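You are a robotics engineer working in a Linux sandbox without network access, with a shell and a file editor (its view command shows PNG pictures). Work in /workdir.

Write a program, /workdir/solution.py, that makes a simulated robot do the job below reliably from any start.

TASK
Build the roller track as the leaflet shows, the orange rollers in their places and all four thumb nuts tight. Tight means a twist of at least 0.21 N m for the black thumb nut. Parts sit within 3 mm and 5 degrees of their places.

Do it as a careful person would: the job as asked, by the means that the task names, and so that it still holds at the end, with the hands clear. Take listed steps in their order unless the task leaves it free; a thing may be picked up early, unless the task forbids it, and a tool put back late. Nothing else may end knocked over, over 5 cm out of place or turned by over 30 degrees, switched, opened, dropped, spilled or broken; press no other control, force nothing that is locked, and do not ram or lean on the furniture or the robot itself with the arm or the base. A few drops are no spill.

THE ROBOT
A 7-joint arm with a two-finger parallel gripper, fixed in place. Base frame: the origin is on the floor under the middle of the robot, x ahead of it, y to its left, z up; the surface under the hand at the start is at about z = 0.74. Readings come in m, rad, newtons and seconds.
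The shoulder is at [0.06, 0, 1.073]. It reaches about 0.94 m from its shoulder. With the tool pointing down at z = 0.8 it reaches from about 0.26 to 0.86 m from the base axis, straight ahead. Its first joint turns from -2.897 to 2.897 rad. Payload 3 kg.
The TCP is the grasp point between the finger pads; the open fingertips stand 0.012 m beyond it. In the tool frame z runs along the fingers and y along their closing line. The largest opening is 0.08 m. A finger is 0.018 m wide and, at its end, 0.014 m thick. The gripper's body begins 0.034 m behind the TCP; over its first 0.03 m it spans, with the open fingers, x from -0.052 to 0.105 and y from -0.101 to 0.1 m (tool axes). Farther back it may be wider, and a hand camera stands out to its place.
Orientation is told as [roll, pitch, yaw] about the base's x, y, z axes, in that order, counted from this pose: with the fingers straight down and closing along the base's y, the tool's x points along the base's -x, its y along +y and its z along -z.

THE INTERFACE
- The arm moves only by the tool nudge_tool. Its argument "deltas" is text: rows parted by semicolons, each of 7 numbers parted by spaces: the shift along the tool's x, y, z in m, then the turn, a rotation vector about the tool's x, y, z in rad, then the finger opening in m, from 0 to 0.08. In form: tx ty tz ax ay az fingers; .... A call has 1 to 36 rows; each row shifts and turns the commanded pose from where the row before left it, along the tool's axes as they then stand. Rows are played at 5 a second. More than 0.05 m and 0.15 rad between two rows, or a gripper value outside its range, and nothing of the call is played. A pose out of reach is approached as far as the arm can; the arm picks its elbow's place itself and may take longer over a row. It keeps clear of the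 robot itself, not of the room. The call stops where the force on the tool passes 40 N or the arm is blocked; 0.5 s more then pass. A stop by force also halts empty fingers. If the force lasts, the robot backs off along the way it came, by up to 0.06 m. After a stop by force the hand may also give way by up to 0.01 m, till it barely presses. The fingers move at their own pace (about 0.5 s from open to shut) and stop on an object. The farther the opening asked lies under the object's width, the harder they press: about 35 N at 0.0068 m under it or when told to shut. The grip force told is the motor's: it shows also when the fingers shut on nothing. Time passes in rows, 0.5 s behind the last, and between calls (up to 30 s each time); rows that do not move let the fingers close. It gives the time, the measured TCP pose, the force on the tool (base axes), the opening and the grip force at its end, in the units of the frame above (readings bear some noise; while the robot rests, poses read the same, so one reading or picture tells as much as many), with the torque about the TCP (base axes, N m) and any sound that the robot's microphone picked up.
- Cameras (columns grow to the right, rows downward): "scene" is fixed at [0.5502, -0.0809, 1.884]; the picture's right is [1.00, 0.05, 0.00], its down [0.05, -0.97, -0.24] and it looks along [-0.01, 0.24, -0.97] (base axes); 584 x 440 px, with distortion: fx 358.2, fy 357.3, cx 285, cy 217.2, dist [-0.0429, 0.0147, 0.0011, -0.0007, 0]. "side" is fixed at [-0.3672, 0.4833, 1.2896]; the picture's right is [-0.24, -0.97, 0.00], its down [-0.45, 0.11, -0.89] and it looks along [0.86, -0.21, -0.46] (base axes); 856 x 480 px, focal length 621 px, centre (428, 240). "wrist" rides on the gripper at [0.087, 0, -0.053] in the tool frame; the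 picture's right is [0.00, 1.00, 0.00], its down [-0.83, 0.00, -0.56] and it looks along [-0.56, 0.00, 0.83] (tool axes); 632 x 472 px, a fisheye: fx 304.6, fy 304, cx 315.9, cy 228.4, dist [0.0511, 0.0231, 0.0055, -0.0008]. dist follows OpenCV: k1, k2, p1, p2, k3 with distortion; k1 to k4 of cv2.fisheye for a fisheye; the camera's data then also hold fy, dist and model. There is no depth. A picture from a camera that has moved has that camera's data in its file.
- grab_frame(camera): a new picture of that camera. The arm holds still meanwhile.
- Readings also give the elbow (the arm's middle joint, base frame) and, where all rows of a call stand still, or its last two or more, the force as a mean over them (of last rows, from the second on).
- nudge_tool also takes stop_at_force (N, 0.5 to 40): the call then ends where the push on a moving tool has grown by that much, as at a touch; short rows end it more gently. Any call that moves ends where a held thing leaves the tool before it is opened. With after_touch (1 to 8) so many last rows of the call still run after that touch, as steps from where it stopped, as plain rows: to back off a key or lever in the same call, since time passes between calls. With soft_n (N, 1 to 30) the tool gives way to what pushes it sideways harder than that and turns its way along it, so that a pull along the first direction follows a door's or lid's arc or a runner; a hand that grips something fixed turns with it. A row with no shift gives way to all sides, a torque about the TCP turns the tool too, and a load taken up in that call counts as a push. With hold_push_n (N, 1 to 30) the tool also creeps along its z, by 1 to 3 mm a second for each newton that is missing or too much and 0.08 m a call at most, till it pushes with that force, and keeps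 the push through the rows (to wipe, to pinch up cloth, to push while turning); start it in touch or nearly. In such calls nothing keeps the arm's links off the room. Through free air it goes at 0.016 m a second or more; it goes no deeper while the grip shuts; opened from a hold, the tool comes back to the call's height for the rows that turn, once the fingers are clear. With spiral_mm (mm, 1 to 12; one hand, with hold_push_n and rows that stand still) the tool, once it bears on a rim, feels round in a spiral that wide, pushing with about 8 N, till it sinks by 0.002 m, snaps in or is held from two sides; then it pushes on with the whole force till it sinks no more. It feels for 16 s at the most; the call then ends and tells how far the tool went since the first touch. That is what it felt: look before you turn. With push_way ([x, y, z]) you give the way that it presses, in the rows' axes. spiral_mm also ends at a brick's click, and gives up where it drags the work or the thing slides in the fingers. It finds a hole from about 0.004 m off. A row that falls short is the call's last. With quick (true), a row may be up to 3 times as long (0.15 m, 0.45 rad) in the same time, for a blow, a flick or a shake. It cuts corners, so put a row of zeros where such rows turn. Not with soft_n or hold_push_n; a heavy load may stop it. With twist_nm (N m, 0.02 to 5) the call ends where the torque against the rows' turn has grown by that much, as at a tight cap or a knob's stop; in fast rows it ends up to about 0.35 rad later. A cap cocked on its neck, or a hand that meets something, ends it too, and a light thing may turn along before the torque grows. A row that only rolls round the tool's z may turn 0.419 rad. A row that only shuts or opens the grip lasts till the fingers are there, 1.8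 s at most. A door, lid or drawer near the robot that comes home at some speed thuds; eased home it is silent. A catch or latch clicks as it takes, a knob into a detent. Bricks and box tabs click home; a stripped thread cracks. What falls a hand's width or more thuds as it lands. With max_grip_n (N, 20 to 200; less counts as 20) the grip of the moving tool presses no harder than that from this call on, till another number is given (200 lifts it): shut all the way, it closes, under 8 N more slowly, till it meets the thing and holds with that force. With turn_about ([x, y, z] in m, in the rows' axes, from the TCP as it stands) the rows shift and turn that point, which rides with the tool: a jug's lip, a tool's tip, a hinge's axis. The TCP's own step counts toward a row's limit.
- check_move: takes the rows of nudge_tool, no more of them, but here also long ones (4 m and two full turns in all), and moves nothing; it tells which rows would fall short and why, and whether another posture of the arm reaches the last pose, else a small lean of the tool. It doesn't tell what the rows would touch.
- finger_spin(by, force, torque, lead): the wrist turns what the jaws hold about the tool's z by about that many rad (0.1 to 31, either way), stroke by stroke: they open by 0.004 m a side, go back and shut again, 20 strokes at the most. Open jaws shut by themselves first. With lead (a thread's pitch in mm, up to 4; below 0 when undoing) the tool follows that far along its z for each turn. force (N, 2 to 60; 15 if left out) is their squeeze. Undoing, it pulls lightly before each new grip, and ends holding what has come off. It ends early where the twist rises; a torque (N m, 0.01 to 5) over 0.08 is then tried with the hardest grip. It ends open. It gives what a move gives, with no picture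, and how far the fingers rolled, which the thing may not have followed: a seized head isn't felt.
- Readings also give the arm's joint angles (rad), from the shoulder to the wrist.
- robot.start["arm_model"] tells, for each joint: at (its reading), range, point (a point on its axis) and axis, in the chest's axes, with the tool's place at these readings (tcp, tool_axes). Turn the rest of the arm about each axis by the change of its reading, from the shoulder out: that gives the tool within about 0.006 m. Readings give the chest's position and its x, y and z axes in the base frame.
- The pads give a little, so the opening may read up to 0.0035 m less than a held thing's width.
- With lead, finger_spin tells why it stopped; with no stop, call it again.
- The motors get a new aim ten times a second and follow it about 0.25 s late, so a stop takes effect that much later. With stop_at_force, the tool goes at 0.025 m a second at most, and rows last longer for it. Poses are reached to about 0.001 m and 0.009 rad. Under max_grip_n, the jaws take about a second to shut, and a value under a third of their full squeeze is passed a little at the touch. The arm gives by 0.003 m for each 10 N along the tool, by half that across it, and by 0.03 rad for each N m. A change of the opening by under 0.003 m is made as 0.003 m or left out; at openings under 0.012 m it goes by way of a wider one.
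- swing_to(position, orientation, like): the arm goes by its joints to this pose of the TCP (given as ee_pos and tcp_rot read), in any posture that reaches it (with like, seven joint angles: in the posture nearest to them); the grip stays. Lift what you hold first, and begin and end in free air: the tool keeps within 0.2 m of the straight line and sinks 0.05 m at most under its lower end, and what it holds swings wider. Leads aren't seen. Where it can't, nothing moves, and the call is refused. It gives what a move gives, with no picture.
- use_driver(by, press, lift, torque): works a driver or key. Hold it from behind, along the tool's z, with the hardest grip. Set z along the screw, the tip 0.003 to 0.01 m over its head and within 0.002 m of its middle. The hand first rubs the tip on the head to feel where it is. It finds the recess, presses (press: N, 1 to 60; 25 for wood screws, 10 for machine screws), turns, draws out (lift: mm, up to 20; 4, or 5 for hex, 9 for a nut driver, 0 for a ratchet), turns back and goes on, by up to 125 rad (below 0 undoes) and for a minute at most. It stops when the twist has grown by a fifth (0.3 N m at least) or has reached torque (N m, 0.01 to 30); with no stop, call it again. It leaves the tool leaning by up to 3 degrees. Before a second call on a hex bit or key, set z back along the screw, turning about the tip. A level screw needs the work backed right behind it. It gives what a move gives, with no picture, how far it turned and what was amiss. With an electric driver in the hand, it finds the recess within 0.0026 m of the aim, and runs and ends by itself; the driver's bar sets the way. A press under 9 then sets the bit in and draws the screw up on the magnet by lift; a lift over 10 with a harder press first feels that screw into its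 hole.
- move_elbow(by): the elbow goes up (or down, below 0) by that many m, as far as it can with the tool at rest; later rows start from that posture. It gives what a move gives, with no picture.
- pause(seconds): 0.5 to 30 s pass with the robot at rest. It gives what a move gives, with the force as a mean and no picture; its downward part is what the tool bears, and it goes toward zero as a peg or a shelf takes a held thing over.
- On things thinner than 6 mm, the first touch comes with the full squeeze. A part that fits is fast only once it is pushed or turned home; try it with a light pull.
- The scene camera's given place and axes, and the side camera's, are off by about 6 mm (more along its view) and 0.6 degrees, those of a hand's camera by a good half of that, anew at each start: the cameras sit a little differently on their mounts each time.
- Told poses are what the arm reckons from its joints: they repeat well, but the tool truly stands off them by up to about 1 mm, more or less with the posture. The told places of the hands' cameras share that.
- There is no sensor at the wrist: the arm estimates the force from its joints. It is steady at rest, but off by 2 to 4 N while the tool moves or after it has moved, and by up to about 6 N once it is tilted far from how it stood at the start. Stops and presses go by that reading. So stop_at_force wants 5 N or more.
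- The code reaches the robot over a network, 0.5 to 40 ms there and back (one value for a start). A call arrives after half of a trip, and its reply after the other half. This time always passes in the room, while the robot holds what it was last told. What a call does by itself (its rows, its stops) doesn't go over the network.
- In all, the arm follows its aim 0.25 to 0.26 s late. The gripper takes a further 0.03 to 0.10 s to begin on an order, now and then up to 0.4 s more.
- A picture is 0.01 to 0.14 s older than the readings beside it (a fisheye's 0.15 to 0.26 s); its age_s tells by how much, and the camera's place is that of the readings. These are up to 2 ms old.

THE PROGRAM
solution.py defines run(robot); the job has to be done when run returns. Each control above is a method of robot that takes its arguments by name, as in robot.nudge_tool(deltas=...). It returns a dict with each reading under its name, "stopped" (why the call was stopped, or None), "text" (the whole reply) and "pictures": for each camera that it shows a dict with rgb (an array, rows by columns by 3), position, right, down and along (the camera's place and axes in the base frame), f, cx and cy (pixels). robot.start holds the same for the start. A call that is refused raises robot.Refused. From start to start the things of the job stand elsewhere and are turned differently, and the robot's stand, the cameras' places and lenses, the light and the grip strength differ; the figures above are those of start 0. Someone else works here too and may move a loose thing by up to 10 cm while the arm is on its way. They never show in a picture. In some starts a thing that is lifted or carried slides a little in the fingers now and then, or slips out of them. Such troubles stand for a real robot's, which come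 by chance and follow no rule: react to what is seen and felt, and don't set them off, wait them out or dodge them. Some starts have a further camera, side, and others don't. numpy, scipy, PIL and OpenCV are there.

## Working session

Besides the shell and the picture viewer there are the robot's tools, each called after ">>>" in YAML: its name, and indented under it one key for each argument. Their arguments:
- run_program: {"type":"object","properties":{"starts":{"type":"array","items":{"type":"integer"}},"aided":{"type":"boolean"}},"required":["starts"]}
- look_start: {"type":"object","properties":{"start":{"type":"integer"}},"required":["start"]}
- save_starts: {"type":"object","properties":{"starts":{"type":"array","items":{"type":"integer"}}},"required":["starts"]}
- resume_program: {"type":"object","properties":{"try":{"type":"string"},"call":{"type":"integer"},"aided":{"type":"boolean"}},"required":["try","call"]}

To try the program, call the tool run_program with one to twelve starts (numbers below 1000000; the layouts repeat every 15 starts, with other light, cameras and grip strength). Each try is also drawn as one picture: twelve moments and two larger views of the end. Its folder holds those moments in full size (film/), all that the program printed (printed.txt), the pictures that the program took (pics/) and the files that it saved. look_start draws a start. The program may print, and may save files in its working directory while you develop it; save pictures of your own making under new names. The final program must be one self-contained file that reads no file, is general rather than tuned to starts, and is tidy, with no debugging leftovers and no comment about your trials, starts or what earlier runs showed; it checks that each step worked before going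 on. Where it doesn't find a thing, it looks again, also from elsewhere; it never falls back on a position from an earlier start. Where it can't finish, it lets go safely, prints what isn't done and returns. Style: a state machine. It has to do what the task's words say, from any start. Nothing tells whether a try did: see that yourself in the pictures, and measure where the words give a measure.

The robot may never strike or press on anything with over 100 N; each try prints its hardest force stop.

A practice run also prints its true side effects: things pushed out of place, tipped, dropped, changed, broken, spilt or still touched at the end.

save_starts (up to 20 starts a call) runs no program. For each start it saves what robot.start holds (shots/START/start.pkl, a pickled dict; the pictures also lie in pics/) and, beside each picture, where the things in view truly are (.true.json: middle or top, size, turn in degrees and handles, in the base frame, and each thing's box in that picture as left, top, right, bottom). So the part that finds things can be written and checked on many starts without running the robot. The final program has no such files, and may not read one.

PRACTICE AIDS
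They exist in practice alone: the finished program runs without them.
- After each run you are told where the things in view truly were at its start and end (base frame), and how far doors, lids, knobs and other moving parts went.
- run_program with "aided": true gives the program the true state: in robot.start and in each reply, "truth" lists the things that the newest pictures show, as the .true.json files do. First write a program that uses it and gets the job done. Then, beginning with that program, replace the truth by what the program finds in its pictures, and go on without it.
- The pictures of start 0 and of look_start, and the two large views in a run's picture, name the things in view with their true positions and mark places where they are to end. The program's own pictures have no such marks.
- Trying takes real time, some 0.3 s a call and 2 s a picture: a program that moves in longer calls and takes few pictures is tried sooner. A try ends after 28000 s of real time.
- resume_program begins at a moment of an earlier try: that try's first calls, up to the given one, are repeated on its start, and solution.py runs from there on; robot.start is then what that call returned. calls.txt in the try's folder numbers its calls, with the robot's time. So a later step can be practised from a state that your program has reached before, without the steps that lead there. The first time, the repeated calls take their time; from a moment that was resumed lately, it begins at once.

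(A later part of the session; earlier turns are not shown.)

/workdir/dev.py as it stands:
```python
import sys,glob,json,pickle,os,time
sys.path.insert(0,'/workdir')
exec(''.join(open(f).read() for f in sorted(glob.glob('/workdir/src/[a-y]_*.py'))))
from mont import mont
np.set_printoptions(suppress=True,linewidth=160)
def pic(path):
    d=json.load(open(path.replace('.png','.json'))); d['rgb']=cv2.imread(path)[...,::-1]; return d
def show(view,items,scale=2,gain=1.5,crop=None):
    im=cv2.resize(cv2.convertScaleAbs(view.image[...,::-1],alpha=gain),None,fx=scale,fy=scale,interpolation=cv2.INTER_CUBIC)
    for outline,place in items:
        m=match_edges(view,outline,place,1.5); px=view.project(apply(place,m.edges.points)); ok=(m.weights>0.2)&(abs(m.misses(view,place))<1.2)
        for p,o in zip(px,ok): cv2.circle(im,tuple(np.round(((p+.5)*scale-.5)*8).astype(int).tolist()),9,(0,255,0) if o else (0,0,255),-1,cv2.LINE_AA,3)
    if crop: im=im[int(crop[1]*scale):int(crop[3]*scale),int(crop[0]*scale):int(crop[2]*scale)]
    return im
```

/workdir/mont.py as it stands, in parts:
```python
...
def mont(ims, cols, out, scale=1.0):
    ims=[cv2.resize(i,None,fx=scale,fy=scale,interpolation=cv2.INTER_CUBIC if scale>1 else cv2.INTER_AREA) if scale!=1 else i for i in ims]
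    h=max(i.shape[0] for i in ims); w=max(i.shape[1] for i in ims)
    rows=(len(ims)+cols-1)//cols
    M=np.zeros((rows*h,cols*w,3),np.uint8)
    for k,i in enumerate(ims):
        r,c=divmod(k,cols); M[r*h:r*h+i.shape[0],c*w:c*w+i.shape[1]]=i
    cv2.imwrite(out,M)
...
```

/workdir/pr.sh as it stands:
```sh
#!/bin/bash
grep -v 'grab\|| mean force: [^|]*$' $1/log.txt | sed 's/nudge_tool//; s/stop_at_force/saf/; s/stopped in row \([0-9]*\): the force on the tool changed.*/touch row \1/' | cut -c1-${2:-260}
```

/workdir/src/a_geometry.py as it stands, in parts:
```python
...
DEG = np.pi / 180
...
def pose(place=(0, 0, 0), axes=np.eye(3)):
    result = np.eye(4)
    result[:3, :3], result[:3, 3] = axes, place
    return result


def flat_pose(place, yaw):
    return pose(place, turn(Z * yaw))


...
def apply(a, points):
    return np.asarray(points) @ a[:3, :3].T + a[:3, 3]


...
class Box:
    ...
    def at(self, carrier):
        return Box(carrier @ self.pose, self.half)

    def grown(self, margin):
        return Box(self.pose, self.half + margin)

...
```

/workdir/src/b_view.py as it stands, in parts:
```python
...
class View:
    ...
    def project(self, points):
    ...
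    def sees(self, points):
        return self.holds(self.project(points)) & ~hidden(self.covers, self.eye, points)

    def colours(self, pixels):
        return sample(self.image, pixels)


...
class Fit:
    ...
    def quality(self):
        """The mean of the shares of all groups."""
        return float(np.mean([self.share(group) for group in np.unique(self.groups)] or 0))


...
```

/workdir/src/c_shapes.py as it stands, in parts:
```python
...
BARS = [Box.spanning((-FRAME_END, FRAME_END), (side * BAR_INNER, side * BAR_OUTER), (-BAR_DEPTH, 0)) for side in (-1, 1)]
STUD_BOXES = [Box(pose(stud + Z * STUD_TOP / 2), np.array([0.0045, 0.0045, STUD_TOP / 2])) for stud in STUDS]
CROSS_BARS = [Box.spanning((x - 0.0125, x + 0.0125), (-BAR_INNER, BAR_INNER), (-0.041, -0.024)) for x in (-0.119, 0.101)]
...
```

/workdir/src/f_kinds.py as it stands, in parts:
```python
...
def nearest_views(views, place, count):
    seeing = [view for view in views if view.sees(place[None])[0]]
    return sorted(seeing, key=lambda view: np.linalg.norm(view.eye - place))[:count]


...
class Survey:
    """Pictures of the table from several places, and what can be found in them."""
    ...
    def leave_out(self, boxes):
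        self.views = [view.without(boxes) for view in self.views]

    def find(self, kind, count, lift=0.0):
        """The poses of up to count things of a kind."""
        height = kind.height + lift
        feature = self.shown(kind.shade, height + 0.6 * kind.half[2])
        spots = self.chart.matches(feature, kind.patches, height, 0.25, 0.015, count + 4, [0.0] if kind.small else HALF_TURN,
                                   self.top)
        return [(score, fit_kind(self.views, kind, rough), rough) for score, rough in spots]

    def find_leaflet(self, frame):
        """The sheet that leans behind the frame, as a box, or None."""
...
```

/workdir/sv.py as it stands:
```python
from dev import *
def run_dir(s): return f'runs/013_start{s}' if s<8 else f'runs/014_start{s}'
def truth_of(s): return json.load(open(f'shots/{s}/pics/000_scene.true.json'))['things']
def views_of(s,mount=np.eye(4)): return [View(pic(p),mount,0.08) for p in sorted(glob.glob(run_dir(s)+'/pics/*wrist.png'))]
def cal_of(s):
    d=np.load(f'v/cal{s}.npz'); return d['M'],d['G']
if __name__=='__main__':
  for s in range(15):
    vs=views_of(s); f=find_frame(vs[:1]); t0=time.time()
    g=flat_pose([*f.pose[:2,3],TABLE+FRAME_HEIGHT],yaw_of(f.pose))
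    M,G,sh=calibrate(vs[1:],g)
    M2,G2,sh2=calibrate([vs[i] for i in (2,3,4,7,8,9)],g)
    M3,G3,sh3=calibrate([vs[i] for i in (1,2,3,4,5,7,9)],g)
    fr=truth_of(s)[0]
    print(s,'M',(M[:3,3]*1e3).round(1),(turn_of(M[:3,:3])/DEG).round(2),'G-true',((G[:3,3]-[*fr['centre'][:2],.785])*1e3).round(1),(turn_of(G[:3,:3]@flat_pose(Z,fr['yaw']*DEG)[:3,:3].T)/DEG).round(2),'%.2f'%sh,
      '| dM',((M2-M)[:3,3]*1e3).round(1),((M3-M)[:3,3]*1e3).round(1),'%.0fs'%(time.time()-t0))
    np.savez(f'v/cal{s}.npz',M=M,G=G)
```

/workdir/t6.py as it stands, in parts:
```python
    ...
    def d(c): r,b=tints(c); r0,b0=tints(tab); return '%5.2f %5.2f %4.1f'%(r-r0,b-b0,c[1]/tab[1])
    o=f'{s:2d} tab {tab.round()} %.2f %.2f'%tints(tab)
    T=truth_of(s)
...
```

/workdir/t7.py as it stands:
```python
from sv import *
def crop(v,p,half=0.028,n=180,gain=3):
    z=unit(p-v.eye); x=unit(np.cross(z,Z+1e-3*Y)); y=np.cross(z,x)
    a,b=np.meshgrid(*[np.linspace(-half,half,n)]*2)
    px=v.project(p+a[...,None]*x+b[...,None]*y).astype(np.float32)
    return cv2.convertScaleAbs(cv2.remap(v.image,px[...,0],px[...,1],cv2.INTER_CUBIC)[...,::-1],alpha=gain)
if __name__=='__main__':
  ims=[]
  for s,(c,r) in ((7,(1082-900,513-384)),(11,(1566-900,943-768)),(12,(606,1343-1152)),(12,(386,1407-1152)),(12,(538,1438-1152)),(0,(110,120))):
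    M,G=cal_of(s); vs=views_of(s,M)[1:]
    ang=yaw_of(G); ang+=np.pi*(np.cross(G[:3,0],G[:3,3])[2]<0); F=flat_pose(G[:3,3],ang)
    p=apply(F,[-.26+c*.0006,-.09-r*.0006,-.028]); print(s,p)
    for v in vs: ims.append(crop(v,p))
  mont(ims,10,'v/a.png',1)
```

```bash
cat /tmp/bash_jobs.1000/da66b4126b4d/stdout /tmp/bash_jobs.1000/da66b4126b4d/stderr | grep -v 'peg bo'; cd /workdir; cat v/o1.txt v/o2.txt | grep 'peg bo\|keeper\|end st' | cut -c1-60 | sort | awk '{printf "%s %s %s %s;", $1,$2,$3,$4}'
```

```text
== 0 [0.84  0.458 0.875]
   grey r 76/95 65/93 86/89 92/88 93/86 | 51/46 38/31 52/13 err 1.1 
   spacer 64/94 60/91 62/90 79/82 | 46/45 err 1.1 [(751, 1), (751, 1), (751, 1), (750, 87)]
   thumb  71/99 78/99 80/98 52/96 |  err  [(749, 2), (748, 1), (749, 3), (756, 2)]
== 3 [0.762 0.613 0.875]
   grey r 91/96 92/89 93/89 94/85 95/85 | 55/36 52/33 45/26 45/5 err 1.4 
   spacer 66/90 53/89 58/89 65/87 | 56/60 50/58 57/42 32/37 err 0.5 [(751, 1), (759, 1), (759, 1), (751, 1)]
   thumb  57/100 56/100 72/99 69/96 |  err  [(756, 0), (756, 2), (748, 3), (748, 3)]
== 5 [ 0.931 -0.156  0.871]
   grey r 94/99 94/98 94/98 93/98 91/96 | 50/28 52/18 err 1.7 
   spacer 67/94 69/94 66/92 69/91 | 58/57 69/55 62/50 63/33 err 0.9 [(751, 1), (759, 1), (751, 1), (751, 1)]
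   thumb  60/98 60/96 56/86 64/84 |  err  [(756, 5), (756, 3), (748, 0), (750, 45)]
== 6 [0.627 0.667 0.875]
   grey r 92/89 89/83 92/82 91/81 94/78 | 50/45 49/37 43/27 err 2.2 
   spacer 63/90 69/89 69/89 71/85 | 72/66 62/56 48/50 66/48 err 0.9 [(752, 2), (752, 1), (752, 1), (751, 1)]
   thumb  63/100 76/98 78/97 71/94 |  err  [(757, 4), (749, 5), (748, 3), (749, 5)]
== 7 [0.753 0.563 0.875]
   grey r 91/87 66/80 92/78 91/77 88/75 | 54/67 44/44 57/41 52/10 err 1.6 
   spacer 69/86 69/83 69/82 68/81 | 63/58 65/53 65/50 45/38 err 0.8 [(752, 0), (752, 1), (751, 0), (751, 1)]
   thumb  77/98 84/95 76/94 64/93 | 27/42 err  [(748, 4), (751, 35), (748, 3), (756, 3)]
== 1 [0.856 0.558 0.875]
   grey r 75/92 92/87 84/86 93/85 85/83 | 43/41 39/39 err 0.9 
   spacer 68/90 67/90 67/88 76/79 | 53/54 60/46 36/34 err 1.0 [(751, 1), (751, 1), (751, 1), (750, 87)]
   thumb  74/97 71/96 62/96 66/94 |  err  [(749, 1), (750, 11), (749, 2), (749, 3)]
== 2 [ 0.564 -0.632  0.876]
   grey r 92/87 91/84 87/81 93/80 92/79 | 40/25 36/23 45/7 err 1.5 
   spacer 79/80 70/78 67/77 69/77 | 58/54 48/52 62/40 err 1.1 [(750, 92), (751, 1), (752, 1), (752, 1)]
   thumb  76/93 76/92 78/90 68/90 | 25/30 err  [(748, 2), (748, 4), (748, 4), (756, 2)]
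== 8 [0.56  0.659 0.875]
   grey r 94/94 87/90 95/84 90/84 93/80 | 46/33 45/7 49/5 err 2.7 
   spacer 50/94 56/93 50/91 68/91 | 73/66 55/62 46/60 err 1.1 [(759, 1), (751, 1), (759, 1), (751, 0)]
   thumb  66/100 55/99 56/96 74/95 |  err  [(749, 2), (756, 1), (748, 1), (748, 2)]
== 9 [0.803 0.51  0.875]
   grey r 77/95 92/89 92/81 88/81 47/76 | 68/76 42/61 42/44 47/30 err 43.4 
   spacer 58/90 70/90 71/82 67/82 | 62/55 44/43 34/30 err 1.2 [(759, 0), (751, 1), (751, 1), (751, 0)]
   thumb  60/98 75/97 70/97 67/94 | 29/63 28/47 41/38 31/31 err  [(756, 5), (749, 6), (748, 2), (748, 2)]
== 11 [0.725 0.622 0.875]
   grey r 94/87 89/84 91/82 84/81 79/77 | 50/38 54/32 err 1.6 
   spacer 46/79 69/78 66/76 66/75 | 54/53 53/43 54/42 err 1.3 [(760, 0), (751, 1), (752, 0), (752, 1)]
   thumb  75/98 82/95 79/95 82/93 | 31/49 27/48 err  [(749, 2), (752, 44), (749, 3), (748, 4)]
== 12 [0.772 0.547 0.874]
   grey r 89/85 87/84 92/82 88/77 92/77 | 48/60 47/24 err 2.6 
   spacer 79/81 73/79 69/78 72/74 | 50/44 29/34 31/28 err 1.0 [(752, 1), (752, 1), (752, 2), (752, 2)]
   thumb  57/92 82/90 75/88 83/88 |  err  [(756, 6), (749, 14), (753, 49), (751, 49)]
== 14 [0.729 0.555 0.874]
   grey r 84/91 88/89 90/88 94/75 94/74 | 50/26 42/13 err 4.1 
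   spacer 64/92 72/90 71/88 71/88 | 69/57 52/55 err 0.8 [(759, 1), (751, 1), (751, 0), (751, 1)]
   thumb  63/100 65/99 55/96 71/95 | 26/20 err  [(749, 2), (748, 4), (749, 2), (749, 13)]
== 4 [0.697 0.537 0.875]
   grey r 86/88 76/83 87/83 93/80 95/75 | 56/26 err 4.2 
   spacer 66/88 72/84 70/80 74/79 | 51/64 65/57 err 1.4 [(752, 1), (752, 0), (752, 1), (752, 1)]
   thumb  62/100 79/98 72/95 80/95 | 25/29 err  [(749, 3), (749, 4), (749, 3), (750, 15)]
== 10 [0.829 0.582 0.875]
   grey r 90/88 92/87 88/85 95/84 94/80 | 58/37 56/32 46/21 err 1.9 
   spacer 69/94 67/91 66/86 83/66 | 62/53 58/51 51/46 err 1.2 [(751, 1), (752, 0), (752, 1), (750, 92)]
   thumb  84/100 85/100 72/99 67/98 | 26/53 err  [(748, 2), (749, 4), (748, 2), (748, 5)]
== 13 [0.701 0.606 0.874]
   grey r 94/93 90/86 90/83 93/77 95/77 | 51/38 47/25 47/20 err 2.8 
   spacer 62/87 68/85 61/84 67/81 | 76/64 50/46 36/43 38/31 err 1.7 [(752, 0), (752, 1), (752, 1), (752, 1)]
   thumb  47/99 68/98 74/97 75/96 | 32/43 27/21 err  [(757, 3), (749, 6), (749, 4), (749, 4)]
end st 50/93 |;end st 55/92 |;end st 56/82 |;end st 57/88 |;end st 58/91 |;end st 59/89 |;end st 59/92 |;end st 63/93 |;end st 64/89 |;end st 64/92 |;end st 65/88 |;end st 66/86 |;end st 67/87 |;end st 71/91 |;end st 84/86 |;keeper 75/94 65/93 |;keeper 83/97 89/93 |;keeper 84/98 83/96 |;keeper 84/99 91/98 |;keeper 85/96 78/92 |;keeper 88/93 90/93 |;keeper 88/94 85/91 |;keeper 88/94 85/92 |;keeper 90/96 94/90 |;keeper 91/90 95/89 |;keeper 92/97 88/92 |;keeper 94/95 89/90 |;keeper 94/98 83/92 |;keeper 95/83 92/76 |;keeper 96/96 94/95 |;peg bo 78/90 |;peg bo 79/95 |;peg bo 83/96 |;peg bo 88/95 |;peg bo 89/96 |;peg bo 90/97 |;peg bo 91/88 |;peg bo 92/96 |;peg bo 93/88 |;peg bo 93/97 |;peg bo 94/90 |;peg bo 95/97 |;peg bo 96/96 |;peg bo 97/97 |;peg bo 97/98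 |;
```

```bash
cd /workdir && cat > t18.py <<'E'
from sv import *
from t7 import crop
ims=[]
for s in map(int,sys.argv[1:]):
    M,G=cal_of(s); vs=views_of(s,M)
    P=apply(G,[[x,y,-.045] for x in (-.07,-.03,0.01,.05) for y in (-.05,0,.05)])
    tab=np.median(np.concatenate([v.colours(v.project(P)[None])[0][v.sees(P)] for v in vs]),0)
    S=Survey(vs,G[:3,3],tab); S.leave_out([b.grown(.002).at(G) for b in BARS+STUD_BOXES+CROSS_BARS]); S.leave_out([S.find_leaflet(G)])
    S.leave_out([Box(flat_pose(t['centre'],t['yaw']*DEG),np.array(t['size'] if t['tilt']==0 else t['size'][::-1])/2) for t in truth_of(s) if 'keeper' in t['name']])
    S.leave_out([Box(flat_pose(t['centre'],t['yaw']*DEG),np.array([.014,.103,.014])) for t in truth_of(s) if 'roller' in t['name']])
    r=[x for x in S.find(SPACER,4) if x[1]]; r.sort(key=lambda x:-x[1].quality()); r=r[2:8]; r+=[r[-1]]*(6-len(r))
    for sc,f,g in r:
        for v in nearest_views(S.views,f.pose[:3,3],2):
            x,y=v.project(f.pose[:3,3]); im=cv2.copyMakeBorder(show(v,[(spacer_outline,f.pose)],3,1.5),80,80,80,80,0)[int(y*3):int(y*3)+160,int(x*3):int(x*3)+160].copy(); cv2.putText(im,'%.2f %.2f'%(sc,f.quality()),(2,12),0,.45,(0,255,255)); ims.append(im)
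mont(ims,12,'v/a.png')
E
python t18.py 6 8 10 13
```

```text
(no output)
```

View /workdir/v/a.png

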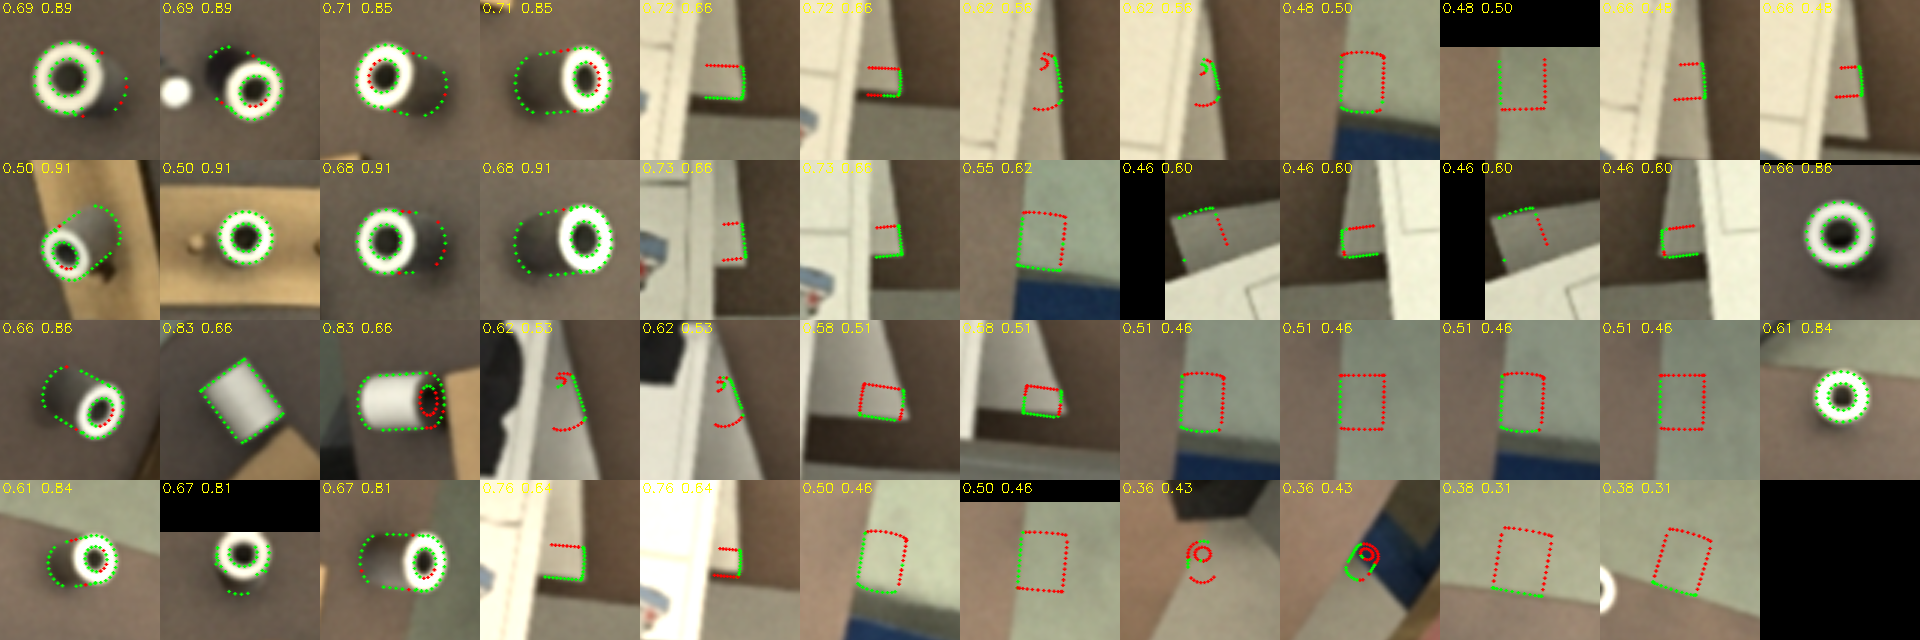

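```bash
cd /workdir && cat ex/common.py ex/e6.py ex/e7.py; ./pr.sh runs/012_start0 200 | tail -32; grep -h -A1 check_move runs/*/log.txt runs/*/printed.txt | head -8 | cut -c1-500
```

```text
_c = dict(frame=flat_pose([0.5935, 0.3029, 0.7852], -0.7261))
FRAME0 = _c['frame']
def T(p, yaw, tilt=0, lean=0): return pose(p, hand_axes(yaw, tilt, lean))
def up(a, d): return shifted(a, Z * d)
def at_z(a, z): return shifted(a, Z * (z - a[2, 3]))
def truth(r, *names):
    for t in r.truth or []:
        if any(n in t['name'] for n in names):
            c = np.array(t['centre']); print('      TRUTH', t['name'], c, 'in frame', apply(inverse(FRAME0), c), t['yaw'], t['tilt'], t['foot_top_z'])
def pick(a, g, opening, h=0.90, grip=0.0, look=True):
    assert a.settle(at_z(a.aim, max(a.aim[2, 3], h)), at_z(g, h), up(g, 0.04), opening=opening)
    if look: a.look()
    a.move(up(g, 0.02)); a.move(g, stop_at_force=8)
    a.move(opening=grip, rest=1)
    a.move(up(g, 0.03), shift=0.015)
def place(a, p, opening, h=0.90, above=0.02, below=0.006, look=True, then=None):
    assert a.settle(at_z(a.aim, h), at_z(p, h), up(p, above))
    if look: a.look()
    a.move(up(p, -below), stop_at_force=8, shift=0.003)
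    print('   short by', (a.tool[2, 3] - p[2, 3]) * 1e3)
    if then: then()
    a.move(opening=opening, rest=2)
    a.move(up(a.aim, 0.06), rest=3)
    if look: a.look()

def spiral(a, mm=3, n=10):
    a.move(rest=2, hold_push_n=n, spiral_mm=mm, push_way=list(map(float, -a.aim[2, :3])))
    a.aim = a.tool
def run(robot):
    r = Logged(robot); a = Arm(r)
    fy = yaw_of(FRAME0); ky = 28 * DEG
    for name, c, z, off, op in (('stop', (.852, -.075), .809, 0.095, 0.024), ('rail', (.8045, .0165), .763, 0.09, 0.034), ('keeper', (.7575, .1045), .763, 0.07, 0.034)):
        print(name)
        g = T(np.r_[c, z] - heading(ky) * off, ky, -10 * DEG)
        pick(a, g, op, h=0.88, look=False)
        a.move(up(g, 0.05)); a.move(up(g, 0.09), up(g, 0.05), up(g, 0.09), up(g, 0.05), rest=5); a.look(); truth(r, name)
        a.move(up(g, 0.005), shift=0.01); a.move(g, stop_at_force=8); a.move(opening=op, rest=2); a.move(up(g, 0.05))
    print('NUT'); tilt = -15 * DEG
    pick(a, T([.4453, .1127, 0.7605], 0.5, tilt), 0.044)
    c = apply(FRAME0, STUDS[0] + Z * (0.054 + 0.0205)); y0 = 0.7
    p = T(c, y0 + 0.7, tilt)
    a.settle(at_z(a.aim, 0.90), at_z(p, 0.90), up(p, 0.008)); a.look()
    a.move(up(p, -0.012), stop_at_force=6, shift=0.002); a.move(rest=3); a.look()
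    spiral(a, 2, 8); a.look()
    z = a.tool[2, 3]
    for k in range(34):
        start = T(np.r_[c[:2], z], y0 + 0.7, tilt); z -= 1.4 * 0.00125 / 2 / np.pi
        end = T(np.r_[c[:2], z], y0 - 0.7, tilt)
        a.move(opening=0.038, rest=1); a.move(start, quick=True, angle=0.3, rest=1)
        a.move(opening=0.025, rest=1)
        if not a.move(end, twist_nm=0.2): break
        if k % 8 == 0: a.look()
    print('SEATED?', k); a.move(rest=4); a.look()
    a.move(opening=0.038, rest=4); a.move(T(np.r_[c[:2], z], y0 + 0.5, tilt), rest=4); a.move(opening=0.0, rest=4)
    for k in range(24):
        a.move(T(np.r_[c[:2], z], y0 + 0.5 - 0.02 * (k + 1) - 0.06 * max(k - 14, 0), tilt), rest=4)
    a.look()
    a.move(opening=0.04, rest=4); a.move(up(a.aim, 0.05)); a.look(); truth(r, 'frame')
def run(robot):
    r = Logged(robot); a = Arm(r); tilt = -15 * DEG; a.opening = 0.038
    c = a.tool[:3, 3].copy(); y0 = 0.7
    z = 0.8515
    for k in range(34):
        start = T(np.r_[c[:2], z], y0 + 0.78, tilt); z -= 1.56 * 0.00125 / 2 / np.pi
        end = T(np.r_[c[:2], z], y0 - 0.78, tilt)
        a.move(opening=0.038, rest=1); a.move(start, quick=True, angle=0.4, rest=1)
        a.move(opening=0.025, rest=1)
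        if not a.move(end, twist_nm=0.3, angle=0.145): break
    print('SEATED?', k); a.move(rest=4); a.look()
    a.move(opening=0.038, rest=4); a.move(T(np.r_[c[:2], z], y0 + 0.5, tilt), rest=4); a.move(opening=0.0, rest=4)
    for k in range(24):
        a.move(T(np.r_[c[:2], z], y0 + 0.5 - 0.02 * (k + 1) - 0.06 * max(k - 14, 0), tilt), rest=4)
    a.look()
    a.move(opening=0.04, rest=4); a.move(up(a.aim, 0.05)); a.look(); truth(r, 'frame')grep: runs/012_start0/log.txt: No such file or directory
```

```bash
cd /workdir && grep -v 'grab\|| mean force: [^|]*$' runs/012_start0/printed.txt | sed 's/nudge_tool//' | cut -c1-230 | awk '/SEATED/{f=1} {a[NR]=$0} END{for(i=1;i<=NR;i++) if(a[i]~/SEATED/) s=i; for(i=s-9;i<s+32;i++) print a[i]}'
```

```text
   #73  1 {} t 286.9 [0.4343, 0.3034, 0.8519] [0.007, -0.255, -0.091] F [-1.5, -0.6, -0.1] T [0.17, -0.29, 0.07] w 0.038 0.0 
   #74  5 {'quick': True} t 288.8 [0.4339, 0.3037, 0.852] [0.009, -0.269, 1.468] F [-1.1, -0.5, -1.4] T [0.16, -0.14, -0.02] w 0.038 0.1 
   #75  1 {} t 289.9 [0.4341, 0.3037, 0.852] [0.007, -0.269, 1.468] F [-0.8, -0.7, -1.3] T [0.14, -0.13, 0.0] w 0.0271 20.4 
   #76  11 {'twist_nm': 0.3} t 292.6 [0.4344, 0.3034, 0.8516] [0.009, -0.255, -0.085] F [-1.8, -2.4, 0.2] T [0.21, -0.18, 0.21] w 0.0271 20.7 
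   #77  1 {} t 293.5 [0.4344, 0.3035, 0.8516] [0.008, -0.255, -0.094] F [-1.8, -1.2, 0.3] T [0.13, -0.22, 0.02] w 0.038 0.0 
   #78  5 {'quick': True} t 295.3 [0.4345, 0.3031, 0.8517] [0.007, -0.275, 1.468] F [0.7, 0.0, -0.8] T [0.11, -0.07, -0.03] w 0.038 0.0 
   #79  1 {} t 296.4 [0.4341, 0.3032, 0.8517] [0.007, -0.276, 1.471] F [0.5, -0.1, -0.7] T [0.09, -0.01, 0.0] w 0.0271 21.0 
   #80  11 {'twist_nm': 0.3} t 297.4 [0.4341, 0.3031, 0.8517] [0.012, -0.269, 1.377] F [-0.5, -2.0, -0.5] T [0.08, 0.0, 0.19] w 0.0271 20.6 STOP
      | stopped in row 2: the torque grew by the amount asked; the commanded pose is now the measured one
SEATED? 19
   #81  4 {} t 298.7 [0.434, 0.3031, 0.8517] [0.012, -0.269, 1.377] F [-0.2, -1.9, -0.4] T [0.13, 0.08, 0.14] w 0.0271 21.1 
   #83  4 {} t 300.3 [0.434, 0.3031, 0.8517] [0.012, -0.269, 1.377] F [0.3, -0.8, -0.6] T [0.12, 0.05, 0.11] w 0.038 0.0 
   #84  6 {} t 302.0 [0.4339, 0.3041, 0.8451] [-0.002, -0.267, 1.199] F [-0.4, -1.6, 0.0] T [0.13, -0.11, 0.0] w 0.038 0.1 
   #85  4 {} t 303.5 [0.434, 0.3041, 0.8451] [-0.002, -0.267, 1.199] F [0.3, -1.8, 0.0] T [0.12, -0.07, 0.02] w 0.0284 35.4 
   #86  5 {} t 305.0 [0.434, 0.3041, 0.8451] [0.0, -0.267, 1.192] F [0.3, -2.5, 0.2] T [0.16, 0.01, 0.47] w 0.0287 34.8 
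   #87  5 {} t 306.5 [0.4342, 0.3044, 0.8451] [0.002, -0.268, 1.168] F [1.2, -1.9, 0.3] T [0.41, -0.02, 0.47] w 0.0287 35.7 
   #88  5 {} t 308.0 [0.4342, 0.3044, 0.8451] [0.002, -0.264, 1.145] F [-0.2, -3.0, 0.8] T [0.26, 0.0, 0.42] w 0.0287 35.0 
   #89  5 {} t 309.6 [0.4341, 0.3042, 0.8451] [0.003, -0.265, 1.129] F [-0.5, 1.0, 0.7] T [0.26, 0.09, 0.33] w 0.029 34.7 
   #90  5 {} t 311.1 [0.4341, 0.3043, 0.845] [-0.004, -0.264, 1.105] F [0.2, -1.6, 0.1] T [0.18, -0.17, 0.36] w 0.029 35.4 
   #91  5 {} t 312.6 [0.4342, 0.3044, 0.845] [-0.004, -0.262, 1.089] F [1.1, -1.5, -0.1] T [0.15, 0.0, 0.32] w 0.029 35.1 
   #92  5 {} t 314.1 [0.4341, 0.3042, 0.845] [-0.003, -0.261, 1.07] F [0.8, -3.0, -0.2] T [0.18, 0.05, 0.36] w 0.029 34.5 
   #93  5 {} t 315.6 [0.4343, 0.3045, 0.845] [-0.004, -0.262, 1.049] F [1.7, -1.5, -0.3] T [0.13, -0.03, 0.34] w 0.029 34.5 
   #94  5 {} t 317.1 [0.4342, 0.3042, 0.8449] [-0.002, -0.262, 1.028] F [0.2, 1.6, 0.2] T [0.17, -0.12, 0.28] w 0.029 34.9 
   #95  5 {} t 318.7 [0.4341, 0.3042, 0.8449] [0.002, -0.26, 1.002] F [0.2, -2.4, 0.1] T [0.37, -0.08, 0.28] w 0.029 34.8 
   #96  5 {} t 320.2 [0.4343, 0.3043, 0.8449] [-0.002, -0.265, 0.984] F [1.2, -1.9, -0.7] T [0.23, -0.08, 0.23] w 0.029 35.2 
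   #97  5 {} t 321.7 [0.4343, 0.3043, 0.8449] [0.0, -0.265, 0.965] F [0.2, 1.9, -0.2] T [0.12, -0.14, 0.15] w 0.029 34.8 
   #98  5 {} t 323.2 [0.4341, 0.3041, 0.8448] [0.0, -0.267, 0.942] F [-1.0, 2.1, 0.2] T [0.2, -0.16, 0.19] w 0.029 35.3 
   #99  5 {} t 324.8 [0.4341, 0.3041, 0.8448] [0.0, -0.267, 0.922] F [-0.6, -0.9, 0.0] T [0.06, -0.13, 0.2] w 0.029 35.6 
   #100  5 {} t 326.3 [0.4342, 0.3042, 0.8448] [0.0, -0.267, 0.902] F [0.1, -0.3, -0.2] T [0.12, -0.21, 0.16] w 0.029 34.8 
   #101  5 {} t 327.8 [0.4342, 0.3041, 0.8448] [0.0, -0.265, 0.818] F [-0.7, -1.5, 0.0] T [0.23, -0.07, 0.23] w 0.0284 34.9 
   #102  5 {} t 329.3 [0.4343, 0.3041, 0.8447] [0.0, -0.265, 0.733] F [-0.2, -0.9, -1.1] T [0.27, -0.03, -0.11] w 0.0281 34.8 
   #103  5 {} t 330.8 [0.4344, 0.3041, 0.8447] [0.0, -0.265, 0.653] F [-0.9, -1.0, -0.9] T [0.2, -0.28, -0.14] w 0.0271 34.8 
   #104  5 {} t 332.4 [0.4348, 0.3044, 0.8446] [-0.001, -0.267, 0.595] F [2.3, -1.2, -0.4] T [0.24, -0.21, 0.65] w 0.0271 35.1 
   #105  5 {} t 333.9 [0.4353, 0.3045, 0.8446] [0.003, -0.267, 0.506] F [2.6, -0.2, -0.3] T [0.28, -0.13, 0.43] w 0.0277 34.9 
   #106  5 {} t 335.4 [0.4345, 0.3039, 0.8447] [0.002, -0.271, 0.433] F [0.4, -2.7, -0.7] T [0.24, -0.14, 0.57] w 0.0284 35.4 
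   #107  5 {} t 336.9 [0.4346, 0.3039, 0.8447] [0.004, -0.267, 0.344] F [0.8, -3.1, -0.5] T [0.31, 0.0, 0.43] w 0.029 35.2 
   #108  5 {} t 338.4 [0.4345, 0.3038, 0.8451] [0.0, -0.267, 0.267] F [-1.0, -2.5, -1.2] T [0.15, -0.08, 0.32] w 0.029 35.1 
   #109  5 {} t 339.9 [0.4345, 0.3038, 0.8451] [-0.003, -0.267, 0.184] F [-0.6, -1.3, -0.6] T [0.11, -0.11, 0.14] w 0.029 35.7 
   #111  4 {} t 341.5 [0.4345, 0.3038, 0.8451] [-0.004, -0.267, 0.175] F [-1.1, -0.2, -1.4] T [0.1, -0.14, -0.04] w 0.0399 0.1 
   #112  2 {} t 342.4 [0.434, 0.3038, 0.8952] [-0.004, -0.269, 0.175] F [-1.6, -0.7, -1.4] T [0.14, -0.2, 0.03] w 0.0399 0.0 
      TRUTH track frame [0.591 0.302 0.789] in frame [-0.0013 -0.0023  0.0038] -41.0 0 [0.74, 0.839]
```

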